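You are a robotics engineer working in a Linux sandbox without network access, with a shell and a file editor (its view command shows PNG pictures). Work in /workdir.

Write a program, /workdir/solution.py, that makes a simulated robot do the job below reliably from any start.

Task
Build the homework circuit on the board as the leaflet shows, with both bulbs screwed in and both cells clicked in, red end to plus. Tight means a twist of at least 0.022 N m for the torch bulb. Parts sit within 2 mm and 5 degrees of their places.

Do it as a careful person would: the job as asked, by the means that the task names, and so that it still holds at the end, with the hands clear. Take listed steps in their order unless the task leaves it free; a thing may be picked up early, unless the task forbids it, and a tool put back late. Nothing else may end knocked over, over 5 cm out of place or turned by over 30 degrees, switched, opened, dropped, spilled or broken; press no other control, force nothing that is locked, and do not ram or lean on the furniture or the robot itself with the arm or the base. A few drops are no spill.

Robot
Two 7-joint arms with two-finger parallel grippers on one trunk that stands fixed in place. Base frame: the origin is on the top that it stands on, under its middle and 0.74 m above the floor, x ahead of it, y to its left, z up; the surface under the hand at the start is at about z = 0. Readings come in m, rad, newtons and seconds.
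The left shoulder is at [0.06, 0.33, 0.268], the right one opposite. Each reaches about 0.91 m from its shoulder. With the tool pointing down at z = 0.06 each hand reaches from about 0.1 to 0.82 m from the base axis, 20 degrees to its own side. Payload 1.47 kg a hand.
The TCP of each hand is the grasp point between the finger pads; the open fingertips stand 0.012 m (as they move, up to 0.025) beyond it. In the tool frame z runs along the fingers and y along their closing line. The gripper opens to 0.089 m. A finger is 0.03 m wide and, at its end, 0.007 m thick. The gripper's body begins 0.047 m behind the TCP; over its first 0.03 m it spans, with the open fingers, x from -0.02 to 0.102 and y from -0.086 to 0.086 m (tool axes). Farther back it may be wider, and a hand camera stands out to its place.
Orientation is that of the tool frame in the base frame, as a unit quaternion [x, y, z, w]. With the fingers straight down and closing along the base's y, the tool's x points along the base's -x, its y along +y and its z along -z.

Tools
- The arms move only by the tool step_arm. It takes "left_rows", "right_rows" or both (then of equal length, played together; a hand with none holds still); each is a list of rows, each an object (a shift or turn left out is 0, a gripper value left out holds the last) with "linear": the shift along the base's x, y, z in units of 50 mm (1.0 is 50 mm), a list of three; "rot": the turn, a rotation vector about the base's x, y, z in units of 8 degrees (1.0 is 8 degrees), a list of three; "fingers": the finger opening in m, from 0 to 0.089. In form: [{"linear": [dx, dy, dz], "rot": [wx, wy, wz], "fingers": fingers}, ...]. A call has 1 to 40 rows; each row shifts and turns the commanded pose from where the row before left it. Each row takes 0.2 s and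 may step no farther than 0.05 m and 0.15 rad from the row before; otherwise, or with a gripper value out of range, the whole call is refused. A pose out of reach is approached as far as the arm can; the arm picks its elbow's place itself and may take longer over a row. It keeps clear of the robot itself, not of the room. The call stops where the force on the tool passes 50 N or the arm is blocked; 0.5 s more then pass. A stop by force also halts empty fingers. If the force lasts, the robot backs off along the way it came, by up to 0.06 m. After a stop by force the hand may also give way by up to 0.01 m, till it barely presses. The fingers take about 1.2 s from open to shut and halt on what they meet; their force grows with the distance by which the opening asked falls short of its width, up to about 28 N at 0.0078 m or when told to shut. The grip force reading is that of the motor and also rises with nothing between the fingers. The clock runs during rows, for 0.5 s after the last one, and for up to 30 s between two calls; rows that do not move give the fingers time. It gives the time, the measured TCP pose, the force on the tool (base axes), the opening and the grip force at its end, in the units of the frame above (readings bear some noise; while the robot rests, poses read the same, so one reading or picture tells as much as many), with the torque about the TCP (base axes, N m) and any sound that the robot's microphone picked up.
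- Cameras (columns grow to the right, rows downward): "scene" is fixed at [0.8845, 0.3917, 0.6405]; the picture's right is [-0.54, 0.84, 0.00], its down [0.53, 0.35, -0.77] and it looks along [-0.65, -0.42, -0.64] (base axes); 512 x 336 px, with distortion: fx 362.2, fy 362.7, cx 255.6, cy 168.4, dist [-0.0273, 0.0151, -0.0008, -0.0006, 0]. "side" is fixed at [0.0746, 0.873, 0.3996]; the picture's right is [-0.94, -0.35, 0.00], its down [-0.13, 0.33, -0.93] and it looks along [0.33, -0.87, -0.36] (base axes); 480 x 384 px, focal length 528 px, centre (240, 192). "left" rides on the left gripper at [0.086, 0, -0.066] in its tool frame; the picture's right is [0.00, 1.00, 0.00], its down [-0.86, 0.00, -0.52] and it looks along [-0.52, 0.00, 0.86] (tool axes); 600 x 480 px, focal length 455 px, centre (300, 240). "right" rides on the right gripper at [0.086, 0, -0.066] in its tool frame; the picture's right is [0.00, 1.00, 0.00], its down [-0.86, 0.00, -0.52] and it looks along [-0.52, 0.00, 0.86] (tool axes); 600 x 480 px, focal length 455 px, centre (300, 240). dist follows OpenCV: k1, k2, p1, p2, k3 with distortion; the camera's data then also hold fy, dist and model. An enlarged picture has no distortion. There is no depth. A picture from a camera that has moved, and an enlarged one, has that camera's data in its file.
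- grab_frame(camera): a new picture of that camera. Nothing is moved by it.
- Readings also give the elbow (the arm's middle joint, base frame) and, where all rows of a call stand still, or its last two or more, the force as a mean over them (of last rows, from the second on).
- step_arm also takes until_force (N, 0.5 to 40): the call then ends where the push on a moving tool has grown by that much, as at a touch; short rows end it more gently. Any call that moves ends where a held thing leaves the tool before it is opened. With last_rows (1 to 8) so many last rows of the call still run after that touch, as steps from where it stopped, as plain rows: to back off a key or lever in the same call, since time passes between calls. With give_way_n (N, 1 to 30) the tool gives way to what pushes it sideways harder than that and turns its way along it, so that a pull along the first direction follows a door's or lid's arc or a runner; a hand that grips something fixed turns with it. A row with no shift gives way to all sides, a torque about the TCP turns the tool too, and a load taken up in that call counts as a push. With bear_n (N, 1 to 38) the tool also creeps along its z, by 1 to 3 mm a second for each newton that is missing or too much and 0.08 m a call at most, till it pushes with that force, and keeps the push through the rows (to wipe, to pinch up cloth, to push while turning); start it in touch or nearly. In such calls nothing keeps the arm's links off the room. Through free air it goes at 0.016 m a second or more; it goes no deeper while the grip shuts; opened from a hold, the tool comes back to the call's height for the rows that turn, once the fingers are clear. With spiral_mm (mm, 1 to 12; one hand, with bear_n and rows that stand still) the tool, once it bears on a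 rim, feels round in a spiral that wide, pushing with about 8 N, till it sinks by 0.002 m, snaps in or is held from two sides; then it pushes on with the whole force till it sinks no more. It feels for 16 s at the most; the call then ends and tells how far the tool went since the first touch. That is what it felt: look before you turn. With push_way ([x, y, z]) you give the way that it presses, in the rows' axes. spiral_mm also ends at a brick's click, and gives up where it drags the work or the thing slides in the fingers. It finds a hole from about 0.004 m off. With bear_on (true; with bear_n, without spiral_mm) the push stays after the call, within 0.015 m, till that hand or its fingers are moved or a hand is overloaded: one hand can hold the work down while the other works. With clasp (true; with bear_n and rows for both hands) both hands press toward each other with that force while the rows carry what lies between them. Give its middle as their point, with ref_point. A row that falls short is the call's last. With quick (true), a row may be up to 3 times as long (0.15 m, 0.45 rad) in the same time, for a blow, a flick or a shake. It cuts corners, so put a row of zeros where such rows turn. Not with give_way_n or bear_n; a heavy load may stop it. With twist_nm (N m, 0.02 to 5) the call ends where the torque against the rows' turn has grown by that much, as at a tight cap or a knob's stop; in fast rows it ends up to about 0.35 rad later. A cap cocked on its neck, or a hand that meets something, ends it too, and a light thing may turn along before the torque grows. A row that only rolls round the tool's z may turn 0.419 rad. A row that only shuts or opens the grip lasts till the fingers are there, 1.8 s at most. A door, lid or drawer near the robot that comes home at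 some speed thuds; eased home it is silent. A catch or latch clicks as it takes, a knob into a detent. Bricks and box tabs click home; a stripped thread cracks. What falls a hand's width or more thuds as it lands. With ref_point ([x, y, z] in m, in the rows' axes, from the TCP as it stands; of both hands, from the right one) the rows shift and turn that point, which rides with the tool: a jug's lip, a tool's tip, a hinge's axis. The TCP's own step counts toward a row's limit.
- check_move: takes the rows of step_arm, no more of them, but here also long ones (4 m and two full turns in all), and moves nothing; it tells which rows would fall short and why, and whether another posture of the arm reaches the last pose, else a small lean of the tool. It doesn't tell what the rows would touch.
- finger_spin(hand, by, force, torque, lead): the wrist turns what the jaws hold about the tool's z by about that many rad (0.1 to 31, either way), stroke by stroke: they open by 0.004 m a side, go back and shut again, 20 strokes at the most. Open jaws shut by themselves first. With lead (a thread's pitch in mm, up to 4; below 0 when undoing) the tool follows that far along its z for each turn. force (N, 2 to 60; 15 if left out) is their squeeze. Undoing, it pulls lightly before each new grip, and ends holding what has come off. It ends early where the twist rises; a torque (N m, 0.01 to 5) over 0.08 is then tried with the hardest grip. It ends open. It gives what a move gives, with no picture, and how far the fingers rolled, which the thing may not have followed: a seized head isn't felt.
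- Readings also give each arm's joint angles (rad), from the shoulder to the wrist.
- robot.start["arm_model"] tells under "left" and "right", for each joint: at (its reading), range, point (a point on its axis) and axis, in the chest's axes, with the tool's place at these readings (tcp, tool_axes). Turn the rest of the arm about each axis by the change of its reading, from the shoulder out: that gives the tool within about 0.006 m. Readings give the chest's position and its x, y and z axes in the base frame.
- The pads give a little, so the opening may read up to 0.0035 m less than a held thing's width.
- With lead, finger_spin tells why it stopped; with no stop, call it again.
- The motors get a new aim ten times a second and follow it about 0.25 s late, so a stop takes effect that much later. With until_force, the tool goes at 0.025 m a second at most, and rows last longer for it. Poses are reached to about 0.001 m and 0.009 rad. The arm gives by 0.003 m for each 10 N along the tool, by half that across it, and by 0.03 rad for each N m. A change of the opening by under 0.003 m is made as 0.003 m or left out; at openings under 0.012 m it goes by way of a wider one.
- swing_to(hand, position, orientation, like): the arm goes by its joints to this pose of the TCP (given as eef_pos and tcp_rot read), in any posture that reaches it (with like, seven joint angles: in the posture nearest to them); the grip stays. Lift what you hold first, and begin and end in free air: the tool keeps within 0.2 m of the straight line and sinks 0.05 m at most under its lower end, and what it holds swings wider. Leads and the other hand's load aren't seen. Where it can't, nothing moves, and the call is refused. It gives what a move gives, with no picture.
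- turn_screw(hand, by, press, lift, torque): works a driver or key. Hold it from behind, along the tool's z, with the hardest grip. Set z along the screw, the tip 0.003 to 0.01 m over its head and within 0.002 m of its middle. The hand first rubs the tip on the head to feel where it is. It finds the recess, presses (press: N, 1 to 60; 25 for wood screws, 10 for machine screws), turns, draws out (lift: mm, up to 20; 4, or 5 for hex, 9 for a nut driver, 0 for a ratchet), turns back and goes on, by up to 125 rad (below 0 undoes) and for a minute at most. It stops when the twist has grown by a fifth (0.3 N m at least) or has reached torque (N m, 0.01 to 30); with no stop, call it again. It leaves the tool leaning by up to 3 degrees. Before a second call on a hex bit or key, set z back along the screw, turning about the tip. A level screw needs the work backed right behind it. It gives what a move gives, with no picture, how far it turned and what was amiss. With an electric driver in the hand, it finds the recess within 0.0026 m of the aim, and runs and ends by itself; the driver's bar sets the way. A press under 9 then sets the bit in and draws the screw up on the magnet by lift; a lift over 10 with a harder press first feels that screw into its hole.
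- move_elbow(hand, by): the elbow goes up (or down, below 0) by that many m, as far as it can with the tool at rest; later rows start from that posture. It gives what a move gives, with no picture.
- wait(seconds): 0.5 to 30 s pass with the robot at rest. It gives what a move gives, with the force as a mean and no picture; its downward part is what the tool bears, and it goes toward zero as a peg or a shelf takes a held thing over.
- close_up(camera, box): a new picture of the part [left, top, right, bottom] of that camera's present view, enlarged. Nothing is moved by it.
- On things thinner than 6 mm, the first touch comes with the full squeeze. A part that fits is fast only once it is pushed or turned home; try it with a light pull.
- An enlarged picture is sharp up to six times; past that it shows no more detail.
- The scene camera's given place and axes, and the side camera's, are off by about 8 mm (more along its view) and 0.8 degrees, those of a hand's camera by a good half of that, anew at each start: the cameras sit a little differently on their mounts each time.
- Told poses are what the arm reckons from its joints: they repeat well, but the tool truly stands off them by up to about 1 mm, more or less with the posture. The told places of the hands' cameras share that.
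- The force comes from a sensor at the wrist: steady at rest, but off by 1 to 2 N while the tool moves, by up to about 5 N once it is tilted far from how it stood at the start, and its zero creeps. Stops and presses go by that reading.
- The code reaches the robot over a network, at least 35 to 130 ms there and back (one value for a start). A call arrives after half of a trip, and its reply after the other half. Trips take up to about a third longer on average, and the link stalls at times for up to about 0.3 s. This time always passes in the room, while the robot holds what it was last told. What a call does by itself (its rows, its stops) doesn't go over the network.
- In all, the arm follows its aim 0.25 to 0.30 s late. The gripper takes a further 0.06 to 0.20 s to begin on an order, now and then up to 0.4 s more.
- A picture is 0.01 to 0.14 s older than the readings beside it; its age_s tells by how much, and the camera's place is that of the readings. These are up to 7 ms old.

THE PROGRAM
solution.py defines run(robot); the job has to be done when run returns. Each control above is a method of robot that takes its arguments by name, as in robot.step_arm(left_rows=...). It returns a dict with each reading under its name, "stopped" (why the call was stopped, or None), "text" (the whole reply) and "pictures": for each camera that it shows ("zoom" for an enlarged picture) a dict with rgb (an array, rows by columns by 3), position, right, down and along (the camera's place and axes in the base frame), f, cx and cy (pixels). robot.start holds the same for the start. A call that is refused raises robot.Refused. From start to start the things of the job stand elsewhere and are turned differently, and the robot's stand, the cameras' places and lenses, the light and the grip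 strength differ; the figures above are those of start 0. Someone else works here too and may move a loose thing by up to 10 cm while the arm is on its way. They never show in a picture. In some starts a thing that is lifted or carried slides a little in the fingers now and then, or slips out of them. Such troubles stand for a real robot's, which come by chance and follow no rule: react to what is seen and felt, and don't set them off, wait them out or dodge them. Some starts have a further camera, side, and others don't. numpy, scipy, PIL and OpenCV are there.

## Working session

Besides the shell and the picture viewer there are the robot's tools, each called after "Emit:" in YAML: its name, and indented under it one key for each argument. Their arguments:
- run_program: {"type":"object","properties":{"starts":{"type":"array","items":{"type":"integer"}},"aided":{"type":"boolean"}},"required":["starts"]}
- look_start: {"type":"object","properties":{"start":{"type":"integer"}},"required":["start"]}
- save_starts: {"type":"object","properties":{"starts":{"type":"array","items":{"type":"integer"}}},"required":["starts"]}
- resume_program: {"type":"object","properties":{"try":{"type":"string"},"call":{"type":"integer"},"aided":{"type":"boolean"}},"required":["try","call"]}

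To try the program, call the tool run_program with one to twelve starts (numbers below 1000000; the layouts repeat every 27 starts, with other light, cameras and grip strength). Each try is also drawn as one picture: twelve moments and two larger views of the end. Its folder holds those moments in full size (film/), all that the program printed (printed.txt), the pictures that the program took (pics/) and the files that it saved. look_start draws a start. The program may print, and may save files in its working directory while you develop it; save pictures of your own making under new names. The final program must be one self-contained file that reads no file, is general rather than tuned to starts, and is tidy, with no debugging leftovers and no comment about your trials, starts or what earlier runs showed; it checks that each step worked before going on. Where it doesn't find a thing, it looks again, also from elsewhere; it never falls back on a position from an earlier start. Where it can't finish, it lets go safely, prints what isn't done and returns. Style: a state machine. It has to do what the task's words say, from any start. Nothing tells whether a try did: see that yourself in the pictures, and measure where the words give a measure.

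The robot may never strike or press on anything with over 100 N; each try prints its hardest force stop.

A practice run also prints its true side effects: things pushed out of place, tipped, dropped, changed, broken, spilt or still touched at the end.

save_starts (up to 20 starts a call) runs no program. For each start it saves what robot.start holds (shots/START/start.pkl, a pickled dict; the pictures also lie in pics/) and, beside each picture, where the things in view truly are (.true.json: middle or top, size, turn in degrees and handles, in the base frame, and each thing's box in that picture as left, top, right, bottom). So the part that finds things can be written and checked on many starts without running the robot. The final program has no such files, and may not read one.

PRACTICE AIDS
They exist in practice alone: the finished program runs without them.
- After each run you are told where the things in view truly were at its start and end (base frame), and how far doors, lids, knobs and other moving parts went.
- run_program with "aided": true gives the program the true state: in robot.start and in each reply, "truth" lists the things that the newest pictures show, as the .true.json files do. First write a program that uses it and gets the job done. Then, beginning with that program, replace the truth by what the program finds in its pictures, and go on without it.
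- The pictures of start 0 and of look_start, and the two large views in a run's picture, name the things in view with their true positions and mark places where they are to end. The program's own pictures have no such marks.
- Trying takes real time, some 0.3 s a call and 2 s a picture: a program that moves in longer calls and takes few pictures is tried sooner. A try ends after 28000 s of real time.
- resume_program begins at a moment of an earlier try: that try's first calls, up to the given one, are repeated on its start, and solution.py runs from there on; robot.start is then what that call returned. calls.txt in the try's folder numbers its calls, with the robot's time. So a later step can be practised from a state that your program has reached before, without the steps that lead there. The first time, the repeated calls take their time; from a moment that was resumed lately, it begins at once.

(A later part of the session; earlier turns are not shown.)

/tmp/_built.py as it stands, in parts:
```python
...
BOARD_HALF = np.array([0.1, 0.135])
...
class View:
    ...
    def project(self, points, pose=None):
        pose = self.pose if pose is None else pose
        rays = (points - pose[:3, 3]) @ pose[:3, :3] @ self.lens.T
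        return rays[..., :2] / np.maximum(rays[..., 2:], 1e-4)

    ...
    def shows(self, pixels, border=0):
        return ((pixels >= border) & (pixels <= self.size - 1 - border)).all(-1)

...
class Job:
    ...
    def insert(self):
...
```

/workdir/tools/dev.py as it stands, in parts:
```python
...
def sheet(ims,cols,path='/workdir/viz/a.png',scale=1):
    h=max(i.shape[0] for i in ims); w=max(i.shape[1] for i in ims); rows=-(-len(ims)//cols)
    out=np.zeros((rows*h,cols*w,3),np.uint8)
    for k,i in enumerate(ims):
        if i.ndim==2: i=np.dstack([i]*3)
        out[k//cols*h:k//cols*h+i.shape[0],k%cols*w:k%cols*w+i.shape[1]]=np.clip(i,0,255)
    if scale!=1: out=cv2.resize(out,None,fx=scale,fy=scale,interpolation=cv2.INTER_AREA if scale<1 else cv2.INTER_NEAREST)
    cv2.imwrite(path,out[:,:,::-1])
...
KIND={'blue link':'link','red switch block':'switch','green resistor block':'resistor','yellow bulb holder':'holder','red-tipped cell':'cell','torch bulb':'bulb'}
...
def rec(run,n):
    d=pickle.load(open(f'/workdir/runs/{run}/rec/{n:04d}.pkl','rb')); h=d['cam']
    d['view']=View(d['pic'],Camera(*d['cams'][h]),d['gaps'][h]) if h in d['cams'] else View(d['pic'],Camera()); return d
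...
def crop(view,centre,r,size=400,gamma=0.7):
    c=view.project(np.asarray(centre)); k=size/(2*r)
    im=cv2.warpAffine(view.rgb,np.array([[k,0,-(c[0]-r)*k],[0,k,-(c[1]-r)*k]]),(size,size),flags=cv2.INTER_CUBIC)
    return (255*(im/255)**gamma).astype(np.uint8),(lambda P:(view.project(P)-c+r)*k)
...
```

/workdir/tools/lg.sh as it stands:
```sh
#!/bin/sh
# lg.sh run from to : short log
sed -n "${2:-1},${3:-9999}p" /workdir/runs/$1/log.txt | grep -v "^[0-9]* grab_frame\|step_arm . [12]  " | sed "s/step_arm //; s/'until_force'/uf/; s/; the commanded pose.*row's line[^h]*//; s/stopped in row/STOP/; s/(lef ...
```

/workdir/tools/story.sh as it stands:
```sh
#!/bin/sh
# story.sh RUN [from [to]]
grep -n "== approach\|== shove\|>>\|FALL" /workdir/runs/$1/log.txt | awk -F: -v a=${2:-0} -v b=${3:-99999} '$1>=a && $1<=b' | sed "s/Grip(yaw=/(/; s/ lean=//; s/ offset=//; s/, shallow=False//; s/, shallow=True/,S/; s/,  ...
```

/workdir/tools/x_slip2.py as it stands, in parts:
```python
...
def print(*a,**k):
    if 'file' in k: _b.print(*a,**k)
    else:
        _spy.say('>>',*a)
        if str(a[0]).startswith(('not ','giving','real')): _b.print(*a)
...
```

Emit:
run_program:
  starts: [145,146,147,148,149,150,151,152,153]
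  aided: true

```text
start 145: the program ran to its end; ended at 2292 s after 1442 calls; force stops 0; side effects: none; picture: runs/035_start145/film.png
truly, at the start (base frame, m): blue link middle [0.411, 0.302, 0.008], turned -164.0 degrees; blue link middle [0.167, -0.048, 0.008], turned 60.0 degrees; blue link middle [0.206, 0.284, 0.008], turned 63.0 degrees; blue link middle [0.474, 0.235, 0.008], turned -116.0 degrees; blue link middle [0.484, 0.38, 0.008], turned 102.0 degrees; red switch block middle [0.229, -0.214, 0.014], turned 8.0 degrees; green resistor block middle [0.312, 0.267, 0.011], turned -124.0 degrees; yellow bulb holder middle [0.138, -0.119, 0.013], turned 41.0 degrees; yellow bulb holder middle [0.294, -0.27, 0.013], turned -59.0 degrees; torch bulb middle [0.424, 0.024, 0.007], turned -19.0 degrees; red-tipped cell middle [0.308, -0.115, 0.007], turned -64.0 degrees; torch bulb middle [0.395, -0.263, 0.007], turned 106.0 degrees; red-tipped cell middle [0.196, 0.089, 0.007], turned -90.0 degrees; circuit leaflet middle [0.598, -0.027, 0.133], turned -91.0 degrees; wooden push knob middle [0.365, 0.475, 0.017], turned -90.0 degrees; bulb and cell rack middle [0.395, -0.173, 0.007], turned -90.0 degrees
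truly, at the end (base frame, m): blue link middle [0.28, 0.105, 0.02], turned 1.0 degrees; blue link middle [0.315, 0.14, 0.02], turned -90.0 degrees; blue link middle [0.35, -0.035, 0.02], turned 0.0 degrees; blue link middle [0.35, 0.175, 0.02], turned 0.0 degrees; blue link middle [0.315, 0.0, 0.02], turned 91.0 degrees; red switch block middle [0.385, 0.0, 0.026], turned -90.0 degrees; green resistor block middle [0.28, 0.035, 0.023], turned 0.0 degrees; yellow bulb holder middle [0.245, 0.07, 0.025], turned -89.0 degrees; yellow bulb holder middle [0.315, 0.07, 0.025], turned 90.0 degrees; torch bulb middle [0.245, 0.07, 0.043], turned 142.0 degrees; red-tipped cell middle [0.146, -0.354, 0.007], turned -32.0 degrees; torch bulb middle [0.315, 0.07, 0.043], turned -44.0 degrees; red-tipped cell middle [0.385, 0.07, 0.023], turned -90.0 degrees; steel barrel middle [0.245, 0.565, 0.045], turned -90.0 degrees; white piston middle [0.34, 0.565, 0.066], turned -90.0 degrees
giving up after too many setbacks in a row
not done: the cell at (0.070, 0.070) on the board
real 2495 s, 1442 calls, 265 pictures

start 146: the program ran to its end; ended at 2750 s after 1495 calls; force stops 0; side effects: none; picture: runs/035_start146/film.png
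truly, at the start (base frame, m): blue link middle [0.291, -0.264, 0.008], turned -56.0 degrees; blue link middle [0.427, 0.094, 0.008], turned -125.0 degrees; blue link middle [0.353, 0.097, 0.008], turned 90.0 degrees; blue link middle [0.276, 0.174, 0.008], turned 92.0 degrees; blue link middle [0.406, 0.239, 0.008], turned -127.0 degrees; red switch block middle [0.128, -0.06, 0.014], turned 171.0 degrees; green resistor block middle [0.131, 0.2, 0.011], turned -173.0 degrees; yellow bulb holder middle [0.161, -0.428, 0.013], turned 154.0 degrees; yellow bulb holder middle [0.258, -0.443, 0.013], turned -123.0 degrees; torch bulb middle [0.463, -0.138, 0.007], turned 82.0 degrees; red-tipped cell middle [0.111, -0.165, 0.007], turned -36.0 degrees; torch bulb middle [0.113, -0.233, 0.007], turned -97.0 degrees; red-tipped cell middle [0.46, -0.223, 0.007], turned -82.0 degrees; bulb and cell rack middle [0.395, -0.323, 0.007], turned -90.0 degrees; circuit leaflet middle [0.615, -0.08, 0.133], turned -93.0 degrees; wooden push knob middle [0.365, 0.325, 0.017], turned -90.0 degrees
truly, at the end (base frame, m): blue link middle [0.35, -0.185, 0.02], turned 0.0 degrees; blue link middle [0.315, -0.01, 0.02], turned 90.0 degrees; blue link middle [0.28, -0.045, 0.02], turned 0.0 degrees; blue link middle [0.35, 0.025, 0.02], turned 0.0 degrees; blue link middle [0.315, -0.15, 0.02], turned 90.0 degrees; red switch block middle [0.385, -0.151, 0.026], turned -90.0 degrees; green resistor block middle [0.28, -0.115, 0.023], turned 180.0 degrees; yellow bulb holder middle [0.245, -0.08, 0.025], turned -90.0 degrees; yellow bulb holder middle [0.315, -0.081, 0.025], turned 91.0 degrees; torch bulb middle [0.245, -0.08, 0.043], turned 17.0 degrees; red-tipped cell middle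 [0.385, -0.01, 0.023], turned -90.0 degrees; torch bulb middle [0.315, -0.081, 0.043], turned 12.0 degrees; red-tipped cell middle [0.385, -0.08, 0.023], turned -91.0 degrees
not found: bulb
real 3756 s, 1495 calls, 294 pictures

start 147: the program ran to its end; ended at 1934 s after 1068 calls; force stops 0; side effects: none; picture: runs/035_start147/film.png
truly, at the start (base frame, m): blue link middle [0.077, -0.056, 0.008], turned -58.0 degrees; blue link middle [0.018, 0.191, 0.008], turned -2.0 degrees; blue link middle [0.296, 0.279, 0.008], turned 144.0 degrees; blue link middle [0.111, 0.18, 0.008], turned 109.0 degrees; blue link middle [0.417, 0.119, 0.008], turned -25.0 degrees; red switch block middle [0.494, -0.29, 0.014], turned -115.0 degrees; green resistor block middle [0.368, 0.331, 0.011], turned -177.0 degrees; yellow bulb holder middle [0.169, -0.37, 0.013], turned -168.0 degrees; yellow bulb holder middle [0.415, -0.112, 0.013], turned -17.0 degrees; torch bulb middle [0.433, -0.215, 0.007], turned -167.0 degrees; red-tipped cell middle [0.214, -0.266, 0.007], turned -152.0 degrees; torch bulb middle [0.099, -0.207, 0.007], turned -88.0 degrees; red-tipped cell middle [0.097, -0.117, 0.007], turned 33.0 degrees; circuit leaflet middle [0.566, -0.01, 0.133], turned -89.0 degrees; bulb and cell rack middle [0.345, -0.223, 0.007], turned -90.0 degrees; wooden push knob middle [0.315, 0.425, 0.017], turned -90.0 degrees
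truly, at the end (base frame, m): blue link middle [0.3, -0.085, 0.02], turned 0.0 degrees; blue link middle [0.265, -0.051, 0.02], turned 90.0 degrees; blue link middle [0.3, 0.125, 0.02], turned 0.0 degrees; blue link middle [0.23, 0.055, 0.02], turned -180.0 degrees; blue link middle [0.265, 0.09, 0.02], turned -90.0 degrees; red switch block middle [0.335, -0.05, 0.026], turned -90.0 degrees; green resistor block middle [0.23, -0.015, 0.023], turned 0.0 degrees; yellow bulb holder middle [0.195, 0.02, 0.025], turned 91.0 degrees; yellow bulb holder middle [0.265, 0.02, 0.025], turned 89.0 degrees; torch bulb middle [0.265, 0.02, 0.043], turned 10.0 degrees; red-tipped cell middle [0.335, 0.09, 0.023], turned -90.0 degrees; torch bulb middle [0.195, 0.02, 0.043], turned -166.0 degrees; red-tipped cell middle [0.335, 0.02, 0.023], turned -90.0 degrees; steel barrel middle [0.195, 0.515, 0.045], turned -90.0 degrees; red crossbar middle [0.162, 0.87, 0.007], turned -90.0 degrees; pillar block middle [0.275, 0.822, 0.013], turned 0.0 degrees
real 2223 s, 1066 calls, 178 pictures

start 148: the program ran to its end; ended at 1630 s after 974 calls; force stops 0; side effects: none; picture: runs/035_start148/film.png
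truly, at the start (base frame, m): blue link middle [0.288, 0.217, 0.008], turned 165.0 degrees; blue link middle [0.083, 0.2, 0.008], turned 166.0 degrees; blue link middle [0.33, 0.133, 0.008], turned -64.0 degrees; blue link middle [0.19, -0.137, 0.008], turned 104.0 degrees; blue link middle [0.198, 0.097, 0.008], turned -101.0 degrees; red switch block middle [0.294, -0.373, 0.014], turned -62.0 degrees; green resistor block middle [0.41, 0.259, 0.011], turned 131.0 degrees; yellow bulb holder middle [0.274, -0.299, 0.013], turned 23.0 degrees; yellow bulb holder middle [0.52, -0.337, 0.013], turned 25.0 degrees; torch bulb middle [0.598, -0.354, 0.007], turned -78.0 degrees; red-tipped cell middle [0.109, -0.063, 0.007], turned -98.0 degrees; torch bulb middle [0.205, -0.421, 0.007], turned 62.0 degrees; red-tipped cell middle [0.122, -0.134, 0.007], turned -73.0 degrees; circuit leaflet middle [0.599, 0.007, 0.133], turned -91.0 degrees; bulb and cell rack middle [0.395, -0.323, 0.007], turned -90.0 degrees; wooden push knob middle [0.365, 0.325, 0.017], turned -90.0 degrees
truly, at the end (base frame, m): blue link middle [0.35, 0.025, 0.02], turned 180.0 degrees; blue link middle [0.35, -0.185, 0.02], turned 180.0 degrees; blue link middle [0.315, -0.01, 0.02], turned -90.0 degrees; blue link middle [0.28, -0.045, 0.02], turned 0.0 degrees; blue link middle [0.315, -0.15, 0.02], turned -90.0 degrees; red switch block middle [0.385, -0.15, 0.026], turned 90.0 degrees; green resistor block middle [0.28, -0.115, 0.023], turned -180.0 degrees; yellow bulb holder middle [0.245, -0.08, 0.025], turned -89.0 degrees; yellow bulb holder middle [0.315, -0.08, 0.025], turned 91.0 degrees; torch bulb middle [0.245, -0.08, 0.043], turned 73.0 degrees; red-tipped cell middle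 [0.385, -0.01, 0.023], turned -90.0 degrees; torch bulb middle [0.315, -0.08, 0.043], turned -90.0 degrees; red-tipped cell middle [0.385, -0.08, 0.023], turned -90.0 degrees; pillar block middle [0.325, 0.722, 0.013], turned 0.0 degrees
real 1749 s, 974 calls, 152 pictures

start 149: the program ran to its end; ended at 2017 s after 1165 calls; force stops 0; side effects: none; picture: runs/035_start149/film.png
truly, at the start (base frame, m): blue link middle [0.396, 0.861, 0.008], turned -95.0 degrees; blue link middle [0.249, 0.768, 0.008], turned 74.0 degrees; blue link middle [0.141, 0.54, 0.008], turned -164.0 degrees; blue link middle [0.19, 0.723, 0.008], turned 148.0 degrees; blue link middle [0.434, 0.585, 0.008], turned -103.0 degrees; red switch block middle [0.54, 0.31, 0.014], turned 156.0 degrees; green resistor block middle [0.148, 0.813, 0.011], turned -6.0 degrees; yellow bulb holder middle [0.265, 0.168, 0.013], turned -180.0 degrees; yellow bulb holder middle [0.299, 0.323, 0.013], turned 162.0 degrees; torch bulb middle [0.164, 0.457, 0.007], turned -103.0 degrees; red-tipped cell middle [0.187, 0.336, 0.007], turned -166.0 degrees; torch bulb middle [0.434, 0.405, 0.007], turned -78.0 degrees; red-tipped cell middle [0.283, 0.12, 0.007], turned 47.0 degrees; white plug middle [0.559, 0.11, 0.005], turned 0.0 degrees; green plug middle [0.627, 0.104, 0.005], turned 0.0 degrees; bulb and cell rack middle [0.395, 0.277, 0.007], turned -90.0 degrees
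truly, at the end (base frame, m): blue link middle [0.35, 0.625, 0.02], turned -180.0 degrees; blue link middle [0.316, 0.59, 0.02], turned -90.0 degrees; blue link middle [0.315, 0.45, 0.02], turned -90.0 degrees; blue link middle [0.28, 0.555, 0.02], turned 0.0 degrees; blue link middle [0.35, 0.415, 0.02], turned 0.0 degrees; red switch block middle [0.385, 0.45, 0.026], turned -89.0 degrees; green resistor block middle [0.281, 0.485, 0.023], turned 0.0 degrees; yellow bulb holder middle [0.315, 0.52, 0.025], turned -90.0 degrees; yellow bulb holder middle [0.245, 0.52, 0.025], turned -91.0 degrees; torch bulb middle [0.315, 0.52, 0.043], turned 171.0 degrees; red-tipped cell middle [0.385, 0.59, 0.023], turned -90.0 degrees; torch bulb middle [0.245, 0.52, 0.043], turned -114.0 degrees; red-tipped cell middle [0.385, 0.52, 0.023], turned -90.0 degrees
real 2427 s, 1164 calls, 226 pictures

start 150: the program ran to its end; ended at 2960 s after 1649 calls; force stops 0; side effects: none; picture: runs/035_start150/film.png
truly, at the start (base frame, m): blue link middle [0.35, 0.128, 0.008], turned 155.0 degrees; blue link middle [0.363, 0.199, 0.008], turned -67.0 degrees; blue link middle [0.241, 0.104, 0.008], turned -13.0 degrees; blue link middle [0.159, -0.083, 0.008], turned 133.0 degrees; blue link middle [0.105, 0.154, 0.008], turned -175.0 degrees; red switch block middle [0.169, -0.445, 0.014], turned 134.0 degrees; green resistor block middle [0.1, -0.023, 0.011], turned -167.0 degrees; yellow bulb holder middle [0.092, -0.175, 0.013], turned 14.0 degrees; yellow bulb holder middle [0.342, -0.237, 0.013], turned 1.0 degrees; torch bulb middle [0.387, -0.336, 0.012], turned -34.0 degrees; red-tipped cell middle [0.078, -0.072, 0.007], turned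 163.0 degrees; torch bulb middle [0.2, -0.261, 0.007], turned -144.0 degrees; red-tipped cell middle [0.515, -0.336, 0.007], turned -36.0 degrees; circuit leaflet middle [0.575, -0.029, 0.133], turned -87.0 degrees; white plug middle [0.559, -0.49, 0.005], turned 0.0 degrees; bulb and cell rack middle [0.378, -0.332, 0.007], turned -81.0 degrees
truly, at the end (base frame, m): blue link middle [0.315, -0.01, 0.02], turned -90.0 degrees; blue link middle [0.35, 0.024, 0.02], turned 180.0 degrees; blue link middle [0.315, -0.15, 0.02], turned 90.0 degrees; blue link middle [0.28, -0.045, 0.02], turned 0.0 degrees; blue link middle [0.35, -0.185, 0.02], turned 180.0 degrees; red switch block middle [0.385, -0.15, 0.026], turned -90.0 degrees; green resistor block middle [0.28, -0.115, 0.023], turned 0.0 degrees; yellow bulb holder middle [0.245, -0.08, 0.025], turned -89.0 degrees; yellow bulb holder middle [0.315, -0.08, 0.025], turned 89.0 degrees; torch bulb middle [0.315, -0.08, 0.043], turned -36.0 degrees; red-tipped cell middle [0.385, -0.01, 0.023], turned -90.0 degrees; torch bulb middle [0.186, -0.17, 0.015], turned 114.0 degrees; red-tipped cell middle [0.385, -0.08, 0.023], turned -91.0 degrees; red crossbar middle [0.212, 0.77, 0.007], turned -90.0 degrees; pillar block middle [0.325, 0.722, 0.013], turned 0.0 degrees; white filling horn middle [0.311, 0.807, 0.013], turned -90.0 degrees
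not found: bulb
not found: bulb
giving up after too many setbacks in a row
not done: the bulb at (-0.070, 0.000) on the board
real 4405 s, 1649 calls, 339 pictures

start 151: the program ran to its end; ended at 1759 s after 1076 calls; force stops 0; side effects: none; picture: runs/035_start151/film.png
truly, at the start (base frame, m): blue link middle [0.234, 0.211, 0.008], turned -150.0 degrees; blue link middle [0.173, 0.079, 0.008], turned -103.0 degrees; blue link middle [0.316, 0.238, 0.008], turned -90.0 degrees; blue link middle [0.324, 0.352, 0.008], turned -143.0 degrees; blue link middle [0.101, 0.219, 0.008], turned 151.0 degrees; red switch block middle [0.114, -0.09, 0.014], turned 93.0 degrees; green resistor block middle [0.441, 0.237, 0.011], turned 15.0 degrees; yellow bulb holder middle [0.309, -0.181, 0.013], turned 37.0 degrees; yellow bulb holder middle [0.23, -0.31, 0.013], turned -21.0 degrees; torch bulb middle [0.453, -0.3, 0.007], turned -71.0 degrees; red-tipped cell middle [0.12, -0.224, 0.007], turned -129.0 degrees; torch bulb middle [0.307, -0.337, 0.007], turned 56.0 degrees; red-tipped cell middle [0.155, 0.009, 0.007], turned -122.0 degrees; wooden push knob middle [0.365, 0.425, 0.017], turned -90.0 degrees; white piston middle [0.34, 0.515, 0.066], turned -90.0 degrees; circuit leaflet middle [0.599, 0.111, 0.133], turned -95.0 degrees
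truly, at the end (base frame, m): blue link middle [0.28, 0.055, 0.02], turned -180.0 degrees; blue link middle [0.315, 0.09, 0.02], turned -90.0 degrees; blue link middle [0.35, 0.125, 0.02], turned 0.0 degrees; blue link middle [0.315, -0.05, 0.02], turned 90.0 degrees; blue link middle [0.35, -0.085, 0.02], turned 0.0 degrees; red switch block middle [0.385, -0.05, 0.026], turned 90.0 degrees; green resistor block middle [0.28, -0.015, 0.023], turned 0.0 degrees; yellow bulb holder middle [0.315, 0.02, 0.025], turned -91.0 degrees; yellow bulb holder middle [0.245, 0.02, 0.025], turned 91.0 degrees; torch bulb middle [0.245, 0.02, 0.043], turned -108.0 degrees; red-tipped cell middle [0.385, 0.09, 0.023], turned -90.0 degrees; torch bulb middle [0.315, 0.02, 0.043], turned -8.0 degrees; red-tipped cell middle [0.385, 0.02, 0.023], turned -91.0 degrees; steel barrel middle [0.245, 0.515, 0.045], turned -90.0 degrees; red crossbar middle [0.212, 0.87, 0.007], turned -90.0 degrees; pillar block middle [0.325, 0.822, 0.013], turned 0.0 degrees
real 1844 s, 1076 calls, 181 pictures

start 152: the program ran to its end; ended at 2477 s after 1449 calls; force stops 0; side effects: none; picture: runs/035_start152/film.png
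truly, at the start (base frame, m): blue link middle [0.363, 0.318, 0.008], turned -62.0 degrees; blue link middle [0.223, 0.223, 0.008], turned -112.0 degrees; blue link middle [0.444, 0.079, 0.008], turned -95.0 degrees; blue link middle [0.16, 0.141, 0.008], turned 10.0 degrees; blue link middle [0.346, 0.246, 0.008], turned -107.0 degrees; red switch block middle [0.298, -0.345, 0.014], turned -50.0 degrees; green resistor block middle [0.09, 0.236, 0.011], turned 145.0 degrees; yellow bulb holder middle [0.154, -0.143, 0.013], turned -65.0 degrees; yellow bulb holder middle [0.155, -0.238, 0.013], turned -118.0 degrees; torch bulb middle [0.453, -0.121, 0.007], turned 58.0 degrees; red-tipped cell middle [0.187, -0.04, 0.007], turned 29.0 degrees; torch bulb middle [0.311, -0.17, 0.007], turned -37.0 degrees; red-tipped cell middle [0.269, -0.208, 0.007], turned 93.0 degrees; wooden push knob middle [0.365, 0.425, 0.017], turned -90.0 degrees; white piston middle [0.34, 0.515, 0.066], turned -90.0 degrees; circuit leaflet middle [0.584, 0.071, 0.133], turned -88.0 degrees
truly, at the end (base frame, m): blue link middle [0.28, 0.055, 0.02], turned -180.0 degrees; blue link middle [0.35, -0.085, 0.02], turned 0.0 degrees; blue link middle [0.35, 0.125, 0.02], turned 180.0 degrees; blue link middle [0.315, -0.05, 0.02], turned 90.0 degrees; blue link middle [0.315, 0.09, 0.02], turned -90.0 degrees; red switch block middle [0.385, -0.05, 0.026], turned -89.0 degrees; green resistor block middle [0.28, -0.015, 0.023], turned -180.0 degrees; yellow bulb holder middle [0.315, 0.02, 0.025], turned 89.0 degrees; yellow bulb holder middle [0.245, 0.02, 0.025], turned 90.0 degrees; torch bulb middle [0.245, 0.02, 0.043], turned -90.0 degrees; red-tipped cell middle [0.385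, 0.02, 0.023], turned -90.0 degrees; torch bulb middle [0.315, 0.02, 0.043], turned -46.0 degrees; red-tipped cell middle [0.034, 0.053, 0.007], turned 114.0 degrees; steel barrel middle [0.245, 0.515, 0.045], turned -90.0 degrees; red crossbar middle [0.212, 0.87, 0.007], turned -90.0 degrees
giving up after too many setbacks in a row
not done: the cell at (0.070, 0.070) on the board
real 2647 s, 1447 calls, 246 pictures

start 153: the program ran to its end; ended at 3664 s after 2007 calls; force stops 0; side effects: none; picture: runs/035_start153/film.png
truly, at the start (base frame, m): blue link middle [0.266, 0.182, 0.008], turned 31.0 degrees; blue link middle [0.431, 0.014, 0.008], turned 80.0 degrees; blue link middle [0.363, 0.193, 0.008], turned -65.0 degrees; blue link middle [0.196, 0.171, 0.008], turned 45.0 degrees; blue link middle [0.048, 0.155, 0.008], turned -68.0 degrees; red switch block middle [0.256, -0.262, 0.014], turned -141.0 degrees; green resistor block middle [0.125, 0.137, 0.011], turned -79.0 degrees; yellow bulb holder middle [0.152, -0.136, 0.013], turned -140.0 degrees; yellow bulb holder middle [0.062, -0.134, 0.013], turned -126.0 degrees; torch bulb middle [0.18, -0.43, 0.007], turned -172.0 degrees; red-tipped cell middle [0.245, -0.345, 0.007], turned 57.0 degrees; torch bulb middle [0.156, -0.204, 0.007], turned -152.0 degrees; red-tipped cell middle [0.572, -0.396, 0.007], turned 45.0 degrees; circuit leaflet middle [0.594, -0.065, 0.133], turned -83.0 degrees; bulb and cell rack middle [0.395, -0.323, 0.007], turned -90.0 degrees; white plug middle [0.559, -0.49, 0.005], turned 0.0 degrees
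truly, at the end (base frame, m): blue link middle [0.315, -0.011, 0.02], turned 89.0 degrees; blue link middle [0.35, -0.185, 0.02], turned -1.0 degrees; blue link middle [0.35, 0.025, 0.02], turned -180.0 degrees; blue link middle [0.28, -0.045, 0.02], turned -180.0 degrees; blue link middle [0.315, -0.15, 0.02], turned -90.0 degrees; red switch block middle [0.385, -0.15, 0.026], turned -90.0 degrees; green resistor block middle [0.28, -0.115, 0.023], turned 0.0 degrees; yellow bulb holder middle [0.315, -0.08, 0.025], turned 90.0 degrees; yellow bulb holder middle [0.245, -0.08, 0.025], turned -89.0 degrees; torch bulb middle [0.315, -0.08, 0.043], turned -26.0 degrees; red-tipped cell middle [0.385, -0.08, 0.023], turned -90.0 degrees; torch bulb middle [0.148, -0.144, 0.015], turned -49.0 degrees; red-tipped cell middle [0.385, -0.01, 0.023], turned -90.0 degrees; red crossbar middle [0.212, 0.77, 0.007], turned -90.0 degrees; pillar block middle [0.325, 0.722, 0.013], turned 0.0 degrees; white filling horn middle [0.311, 0.807, 0.013], turned -90.0 degrees
not found: bulb
not found: bulb
not found: bulb
not done: the bulb at (-0.070, 0.000) on the board
real 5293 s, 2007 calls, 409 pictures
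```

```bash
cd /workdir; for s in 145 152; do echo "--- $s"; tools/story.sh 035_start$s | awk '/FALL/{f=1} f' | head -60; done
```

```text
--- 145
461:FALL cell [ 0.349 -0.048 0.073]
505:cell r (270,0,0.006) TABLE cost 1.3 [0.197 0.089 0.007] 
526:cell r (180,0,0.0) slot cost 1.1 [0.16 0.09 0.007] 
553:>> insert: the cell went down beside its place
587:bulb l (60,-12,-0.007,n) TABLE cost 6.6 [ 0.4 -0.259 0.007] 
600:FALL bulb [ 0.354 -0.232 0.062]
623:bulb r (180,50,0.0) slot cost 4.2 [ 0.355 -0.253 0.007] 
635:FALL bulb [ 0.329 -0.007 0.081]
681:bulb r (270,0,0.0) TABLE cost 1.6 [0.348 0.019 0.019] 
702:bulb l (180,50,0.0) slot cost 3.2 [0.46 0.13 0.008] 
744:bulb r (270,0,0.011) TABLE cost 1.3 [0.425 0.018 0.007] 
756:FALL bulb [0.414 0.081 0.064]
781:bulb l (180,50,0.0) slot cost 3.9 [0.463 0.133 0.008] 
793:FALL bulb [0.289 0.092 0.09 ]
836:bulb r (60,0,0.011,n) TABLE cost 3.8 [0.244 0.108 0.019] 
865:bulb l (180,50,0.0) slot cost 2.4 [0.164 0.035 0.007] 
908:>> there is no way yet to fill the cell at (0.070, 0.070) on the board
916:>> there is no way yet to fill the cell at (0.070, 0.070) on the board
922:>> there is no way yet to fill the cell at (0.070, 0.070) on the board
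938:>> there is no way yet to fill the cell at (0.070, 0.070) on the board
944:>> there is no way yet to fill the cell at (0.070, 0.070) on the board
961:>> there is no way yet to fill the cell at (0.070, 0.070) on the board
967:>> there is no way yet to fill the cell at (0.070, 0.070) on the board
984:>> there is no way yet to fill the cell at (0.070, 0.070) on the board
990:>> there is no way yet to fill the cell at (0.070, 0.070) on the board
1008:>> there is no way yet to fill the cell at (0.070, 0.070) on the board
1013:>> giving up after too many setbacks in a row
1016:>> real 2495 s, 1442 calls, 265 pictures
--- 152
390:FALL cell [ 0.38 -0.007 0.082]
415:== shove t=763 cell l PUSH [0.366 0.016 0.02 ] [-0.017 0.062 0. ] tool [ 0.361 -0.021 0.05 ] [-0.2 -0.05 -0.98]
436:== shove t=820 cell right DRAG [0.367 0.028 0.02 ] [-0.016 0. 0. ] tool [0.368 0.015 0.051] [ 0. 0. -1.]
458:== shove t=932 cell right PUSH [0.361 0.028 0.019] [-0.01 -0.017 0. ] tool [0.366 0.064 0.051] [-0.35 0.2 -0.91]
479:cell r (90,24,-0.004,n) TABLE cost 2.1 [0.358 0.023 0.019] 
500:cell l (0,0,0.0) slot cost 1.1 [ 0.187 -0.04 0.007] 
556:cell r (0,0,0.0) slot cost 1.1 [0.16 0.02 0.007] 
568:FALL cell [0.254 0.071 0.078]
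614:bulb l (180,50,0.0) slot cost 3.0 [ 0.316 -0.166 0.007] 
626:FALL bulb [ 0.306 -0.114 0.068]
647:bulb l (180,50,0.0) slot cost 2.5 [ 0.256 -0.222 0.007] 
689:bulb l (180,0,0.0) TABLE cost 0.5 [ 0.449 -0.115 0.007] 
709:bulb r (180,50,0.0) slot cost 2.8 [ 0.32 -0.16 0.008] 
722:FALL bulb [ 0.286 -0.053 0.096]
744:== shove t=1715 bulb l DRAG [ 0.298 -0.047 0.019] [-0.019 -0.005 0. ] tool [ 0.298 -0.043 0.051] [ 0. 0. -1.]
761:== shove t=1799 bulb right DRAG [ 0.29 -0.051 0.019] [-0.012 -0.003 0. ] tool [ 0.294 -0.046 0.051] [ 0. -0. -1.]
779:== shove t=1859 bulb l PUSH [ 0.29 -0.054 0.019] [-0.006 0.006 0. ] tool [ 0.294 -0.078 0.05 ] [-0.15 -0.15 -0.98]
796:bulb l (135,0,0.011,n) TABLE cost 4.2 [ 0.289 -0.053 0.019] 
826:bulb l (180,55,0.0) slot cost 4.9 [ 0.157 -0.058 0.007] 
868:>> there is no way yet to fill the cell at (0.070, 0.070) on the board
876:>> there is no way yet to fill the cell at (0.070, 0.070) on the board
882:>> there is no way yet to fill the cell at (0.070, 0.070) on the board
900:>> there is no way yet to fill the cell at (0.070, 0.070) on the board
906:>> there is no way yet to fill the cell at (0.070, 0.070) on the board
924:>> there is no way yet to fill the cell at (0.070, 0.070) on the board
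931:>> there is no way yet to fill the cell at (0.070, 0.070) on the board
951:>> there is no way yet to fill the cell at (0.070, 0.070) on the board
959:>> there is no way yet to fill the cell at (0.070, 0.070) on the board
982:>> there is no way yet to fill the cell at (0.070, 0.070) on the board
988:>> giving up after too many setbacks in a row
991:>> real 2647 s, 1447 calls, 246 pictures
```

```bash
cd /workdir && cat > /tmp/s1.py <<'E'
import sys; sys.path.insert(0,'/workdir/tools')
from dev import *
ims=[]
for run,c in (('035_start150',(0.186,-0.17,0.015)),('035_start153',(0.148,-0.144,0.015))):
    c=np.array(c); k=0
    for f in sorted(glob.glob(f'/workdir/runs/{run}/rec/0*.pkl')+glob.glob(f'/workdir/runs/{run}/rec/1*.pkl')):
        d=rec(run,int(f[-8:-4]))
        t=[x for x in d['truth'] or [] if x['name']=='torch bulb' and np.linalg.norm(x['centre']-c)<0.003]
        if t and d['view'].shows(d['view'].project(c),30):
            if not k: print(run,d['n'],t)
            ims.append(crop(d['view'],c,45,250)[0]); k+=1
            if k==6: break
sheet(ims,6)
E
python /tmp/s1.py
```

```text
035_start150 568 [{'name': 'torch bulb', 'centre': [0.186, -0.17, 0.015], 'size': [0.015, 0.015, 0.029], 'yaw': 114.0, 'tilt': 180, 'foot_top_z': [0.0, 0.029]}]
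035_start153 805 [{'name': 'torch bulb', 'centre': [0.148, -0.144, 0.015], 'size': [0.015, 0.015, 0.029], 'yaw': -49.0, 'tilt': 180, 'foot_top_z': [0.0, 0.029]}]
```

View /workdir/viz/a.png

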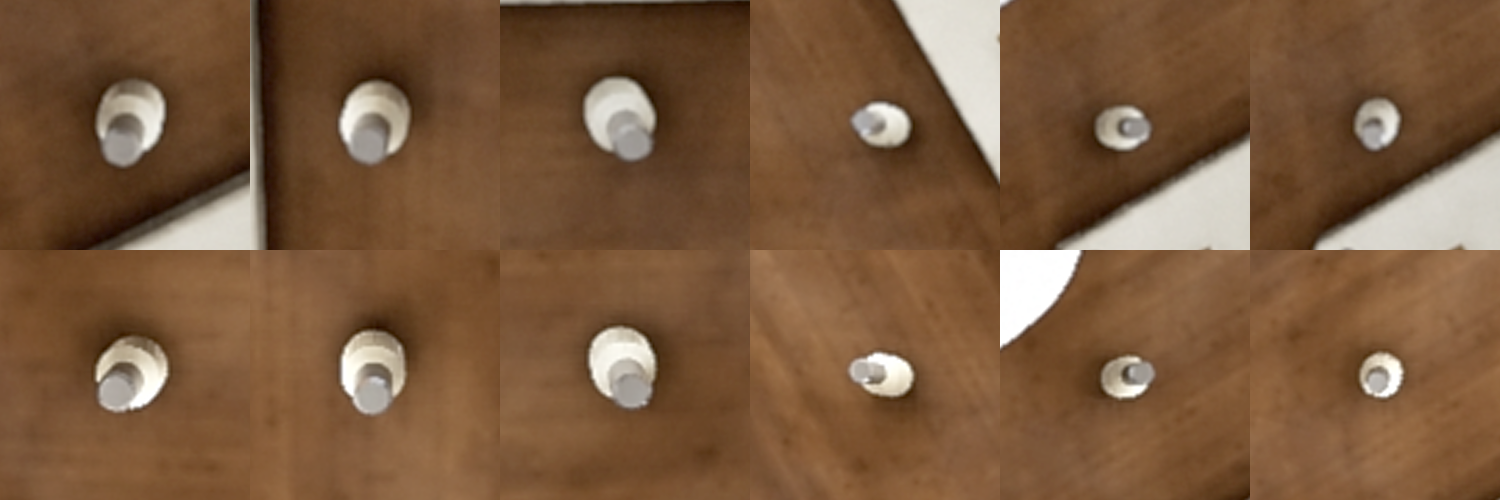

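```bash
cd /workdir && cat > tools/falls2.py <<'E'
import sys; sys.path.insert(0,'/workdir/tools')
from dev import *
import re
def falls2(pat='035_*'):
    for p in sorted(glob.glob('/workdir/runs/'+pat)):
        run=p.split('/')[-1]; L=open(p+'/log.txt').read().split('\n')
        for i,l in enumerate(L):
            if l.startswith('FALL'):
                ns=[]
                for m in L[i+1:]:
                    if m.startswith('== choose'): break
                    if 'grab_frame' in m: ns.append(int(m.split()[0]))
                yield run,i+1,l.split()[1],ns
def fallen(run,kind,ns):
    first=rec(run,ns[0]); known=[p[1][:3,3] for p in first['parts'] if p[0]==kind]; seen=[]
    for n in ns:
        for x in rec(run,n)['truth'] or []:
            if KIND.get(x['name'])==kind and all(np.linalg.norm(x['centre']-k)>0.012 for k in known): seen.append(x)
    return seen
if __name__=='__main__':
    for run,line,kind,ns in falls2(*sys.argv[1:]):
        s=fallen(run,kind,ns); b=rec(run,ns[0])['board']
        print(run[-3:],line,kind,'views',len(ns),*([s[-1]['centre'],'tilt',s[-1]['tilt'],'board' if (abs(s[-1]['centre']-b[:3,3])[:2]<BOARD_HALF).all() else '','moved %.0f'%(np.linalg.norm(np.array(s[0]['centre'])-s[-1]['centre'])*1000)] if s else ['unseen']))
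E
python tools/falls2.py
```

```text
145 461 cell views 23 [0.146, -0.354, 0.007] tilt 79  moved 1
145 600 bulb views 6 [0.355, -0.259, 0.008] tilt 93  moved 0
145 635 bulb views 24 [0.35, 0.024, 0.02] tilt 93 board moved 0
145 756 bulb views 6 [0.467, 0.137, 0.007] tilt 79  moved 0
145 793 bulb views 24 [0.247, 0.113, 0.02] tilt 93 board moved 0
146 390 cell views 3 [0.385, -0.08, 0.028] tilt 40 board moved 0
146 437 cell views 6 [0.12, -0.155, 0.007] tilt 1  moved 0
146 549 bulb views 6 [0.463, -0.186, 0.008] tilt 93  moved 0
146 584 bulb views 32 [0.261, -0.142, 0.02] tilt 93 board moved 0
147 515 cell views 6 [0.107, -0.073, 0.007] tilt 156  moved 0
147 698 bulb views 35 [0.11, -0.184, 0.015] tilt 180  moved 0
147 765 bulb views 6 [0.141, -0.134, 0.008] tilt 93  moved 0
148 394 cell views 6 [0.234, -0.129, 0.019] tilt 80 board moved 0
148 493 cell views 6 [0.139, -0.078, 0.007] tilt 1  moved 0
148 580 bulb views 6 [0.278, -0.142, 0.02] tilt 93 board moved 0
148 612 bulb views 6 [0.227, -0.187, 0.019] tilt 79 board moved 0
148 686 bulb views 6 [0.376, 0.127, 0.008] tilt 93  moved 0
148 721 bulb views 6 [0.291, 0.092, 0.007] tilt 79  moved 0
149 399 cell views 6 [0.338, 0.5, 0.019] tilt 10 board moved 0
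149 531 cell views 5 [0.026, 0.639, 0.007] tilt 58  moved 0
149 608 bulb views 24 [0.265, 0.521, 0.026] tilt 135 board moved 0
149 844 bulb views 6 [0.335, 0.74, 0.008] tilt 93  moved 0
149 879 bulb views 6 [0.376, 0.702, 0.008] tilt 93  moved 0
150 393 cell views 3 [0.385, -0.08, 0.028] tilt 1 board moved 0
150 460 cell views 3 [0.385, -0.01, 0.028] tilt 86 board moved 0
150 508 bulb views 32 [0.186, -0.17, 0.015] tilt 180  moved 0
151 417 cell views 3 [0.385, 0.02, 0.028] tilt 42 board moved 0
151 464 cell views 6 [0.167, -0.037, 0.007] tilt 108  moved 0
151 546 bulb views 24 [0.208, 0.218, 0.008] tilt 93  moved 0
151 600 bulb views 6 [0.193, 0.106, 0.007] tilt 79  moved 0
151 744 bulb views 6 [0.191, 0.097, 0.007] tilt 79  moved 0
151 776 bulb views 6 [0.356, 0.304, 0.008] tilt 93  moved 0
152 390 cell views 6 [0.365, 0.016, 0.019] tilt 107 board moved 0
152 568 cell views 24 [0.034, 0.053, 0.007] tilt 79  moved 0
152 626 bulb views 6 [0.253, -0.228, 0.008] tilt 93  moved 0
152 722 bulb views 6 [0.299, -0.042, 0.02] tilt 93 board moved 0
153 476 cell views 6 [0.44, -0.144, 0.007] tilt 14  moved 0
153 605 cell views 6 [0.445, -0.118, 0.007] tilt 1  moved 0
153 682 bulb views 70 [0.148, -0.144, 0.015] tilt 180  moved 0
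```

```bash
cd /workdir && cat > /tmp/s2.py <<'E'
import sys; sys.path.insert(0,'/workdir/tools')
from dev import *
ims=[]
for run,c in (('035_start145',(0.146,-0.354,0.007)),('035_start152',(0.034,0.053,0.007))):
    c=np.array(c); k=0
    for f in sorted(glob.glob(f'/workdir/runs/{run}/rec/1*.pkl'))[::-1]:
        d=rec(run,int(f[-8:-4]))
        t=[x for x in d['truth'] or [] if x['name']=='red-tipped cell' and np.linalg.norm(x['centre']-c)<0.003]
        if t and d['view'].shows(d['view'].project(c),30):
            if not k: print(run,d['n'],t,[np.round(p[1][:3,3],3) for p in d['parts'] if p[0]=='cell'])
            ims.append(crop(d['view'],c,150,400)[0]); k+=1
            if k==3: break
sheet(ims,3)
E
python /tmp/s2.py; W=170 tools/lg.sh 035_start145 526 590 | grep -v "board share"
```

```text
035_start145 1439 [{'name': 'red-tipped cell', 'centre': [0.146, -0.354, 0.007], 'size': [0.05, 0.014, 0.014], 'yaw': -32.0, 'tilt': 79, 'foot_top_z': [-0.001, 0.015]}] [array([0.385, 0.07 , 0.023]), array([ 0.146, -0.354,  0.007])]
035_start152 1442 [{'name': 'red-tipped cell', 'centre': [0.034, 0.053, 0.007], 'size': [0.05, 0.014, 0.014], 'yaw': 114.0, 'tilt': 79, 'foot_top_z': [-0.001, 0.015]}] [array([0.385, 0.02 , 0.023]), array([0.034, 0.054, 0.007])]
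== approach t=1074 cell right G(180, 0, 0.0, room=0.0045) slot cost 1.1 [0.16  0.09  0.007] -> [0.385 0.07  0.023]
   part cell hits 59/60 sure 0.98 moved [1.2 0.6 0. ] [ 0.  -0.  -0.6] err [0.1 0.2 0. ] yaw -60.6/-60.0
== grasp t=1080
666 r 15 {uf: 4.0} [0.1619, 0.0884, 0.0284] F [0.6, -0.4, -0.4] gap 0.0228 0.1 
671 r 7  [0.1613, 0.088, 0.0833] F [0.5, -0.2, -0.9] gap 0.0139 27.5 
== carry t=1090
== align t=1093
   part cell hits 36/45 sure 0.71 moved [-0.   0.2  0. ] [ 0.  0. -0.] err [0.2 0.1 0.2] yaw -90.2/-90.0
   part cell hits 37/45 sure 0.73 moved [-0.2  0.3 -0.2] [ 0.   0.2 -0. ] err [ 0.3  0.3 -0. ] yaw -90.2/-90.0
675 r 10 {uf: 4.0} [0.3854, 0.0689, 0.0703] F [0.4, -0.1, -0.6] gap 0.0139 27.7 
   part cell hits 35/44 sure 0.68 moved [-0.   0.2  0. ] [ 0.  0. -0.] err [-0.2 -0.4  0.4] yaw -90.3/-90.0
   part cell hits 38/45 sure 0.70 moved [-0.2  0.3 -0.2] [ 0.   0.6 -0. ] err [-0.1 -0.2  0.3] yaw -90.3/-90.0
678 r 3 {uf: 4.0} [0.3855, 0.0693, 0.0644] F [0.6, -0.3, -0.5] gap 0.0139 27.8 
== insert t=1102
679 r 19 {uf: 4.0} [0.3857, 0.0694, 0.0548] F [0.3, -0.3, -0.6] gap 0.0139 28.3 STOP 12 forcehe tool got
680 r 3 {'bear_n': 6, 'spiral_mm': 4, 'push_way': [0, 0, -1]} [0.3853, 0.0684, 0.0448] F [1.0, 0.0, -1.2] gap 0.0139 28.1 STOP 3 it sank and bears again, or is held from 
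>> insert: the cell went down beside its place
== recover t=1110
681 r 5  [0.3852, 0.0689, 0.0753] F [0.3, -0.5, -1.0] gap 0.0139 27.9  heard: pop
== carry t=1112
== align t=1113
   part cell hits 33/44 sure 0.53 moved [ 0. -0.  0.] [ 0.  0. -0.] err [ 0.2 -0.3  0.3] yaw -89.8/-90.0
   part cell hits 33/44 sure 0.56 moved [-0.1 -0.1 -0.1] [ 0.   0.3 -0. ] err [ 0.2 -0.2  0.2] yaw -89.8/-90.0
685 r 10 {uf: 4.0} [0.3856, 0.0691, 0.07] F [0.3, -0.3, -0.6] gap 0.0139 27.9 
   part cell hits 35/46 sure 0.65 moved [-0. -0.  0.] [-0.  0. -0.] err [0.3 0.1 0. ] yaw -89.8/-90.0
   part cell hits 34/45 sure 0.64 moved [-0.  -0.1  0.1] [-0.   0.5 -0. ] err [0.3 0.1 0.1] yaw -89.8/-90.0
688 r 3 {uf: 4.0} [0.385, 0.0686, 0.0646] F [0.5, -0.3, -0.6] gap 0.0139 27.6 
== insert t=1120
689 r 19 {uf: 4.0} [0.3856, 0.0688, 0.0498] F [1.0, -0.7, -1.0] gap 0.0139 27.8 STOP 18 forcehe tool got
692 r 7  [0.3849, 0.0696, 0.1056] F [0.5, -0.2, -0.7] gap 0.0233 0.1 
== press t=1127
696 r 13 {uf: 4.0} [0.3852, 0.0698, 0.0654] F [0.5, -0.2, -0.3] gap 0.0 22.1 
697 r 28 {uf: 20.0} [0.3866, 0.0695, 0.0544] F [1.3, 0.1, 0.8] gap 0.0 22.0 STOP 23 forcehe tool got heard: snap
698 r 7  [0.3849, 0.0695, 0.1095] F [0.6, -0.1, -0.8] gap 0.0 22.4 
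== check t=1141
   part cell hits 46/53 sure 0.87 moved [ 0.1  0.4 -2.5] [ 0.  -0.  -0.3] err [ 0.5 -0.   0.2] yaw -90.4/-90.0
   height cell 0.3
== choose t=1143
== approach t=1148 bulb left G(60, -12, -0.007, room=0.0028) TABLE cost 6.6 [ 0.4   -0.259  0.007] -> [ 0.26  -0.11   0.008]
705 swing r [ 0.508 -0.168  0.243] self [0.183, 0.269] dq 0.10
```

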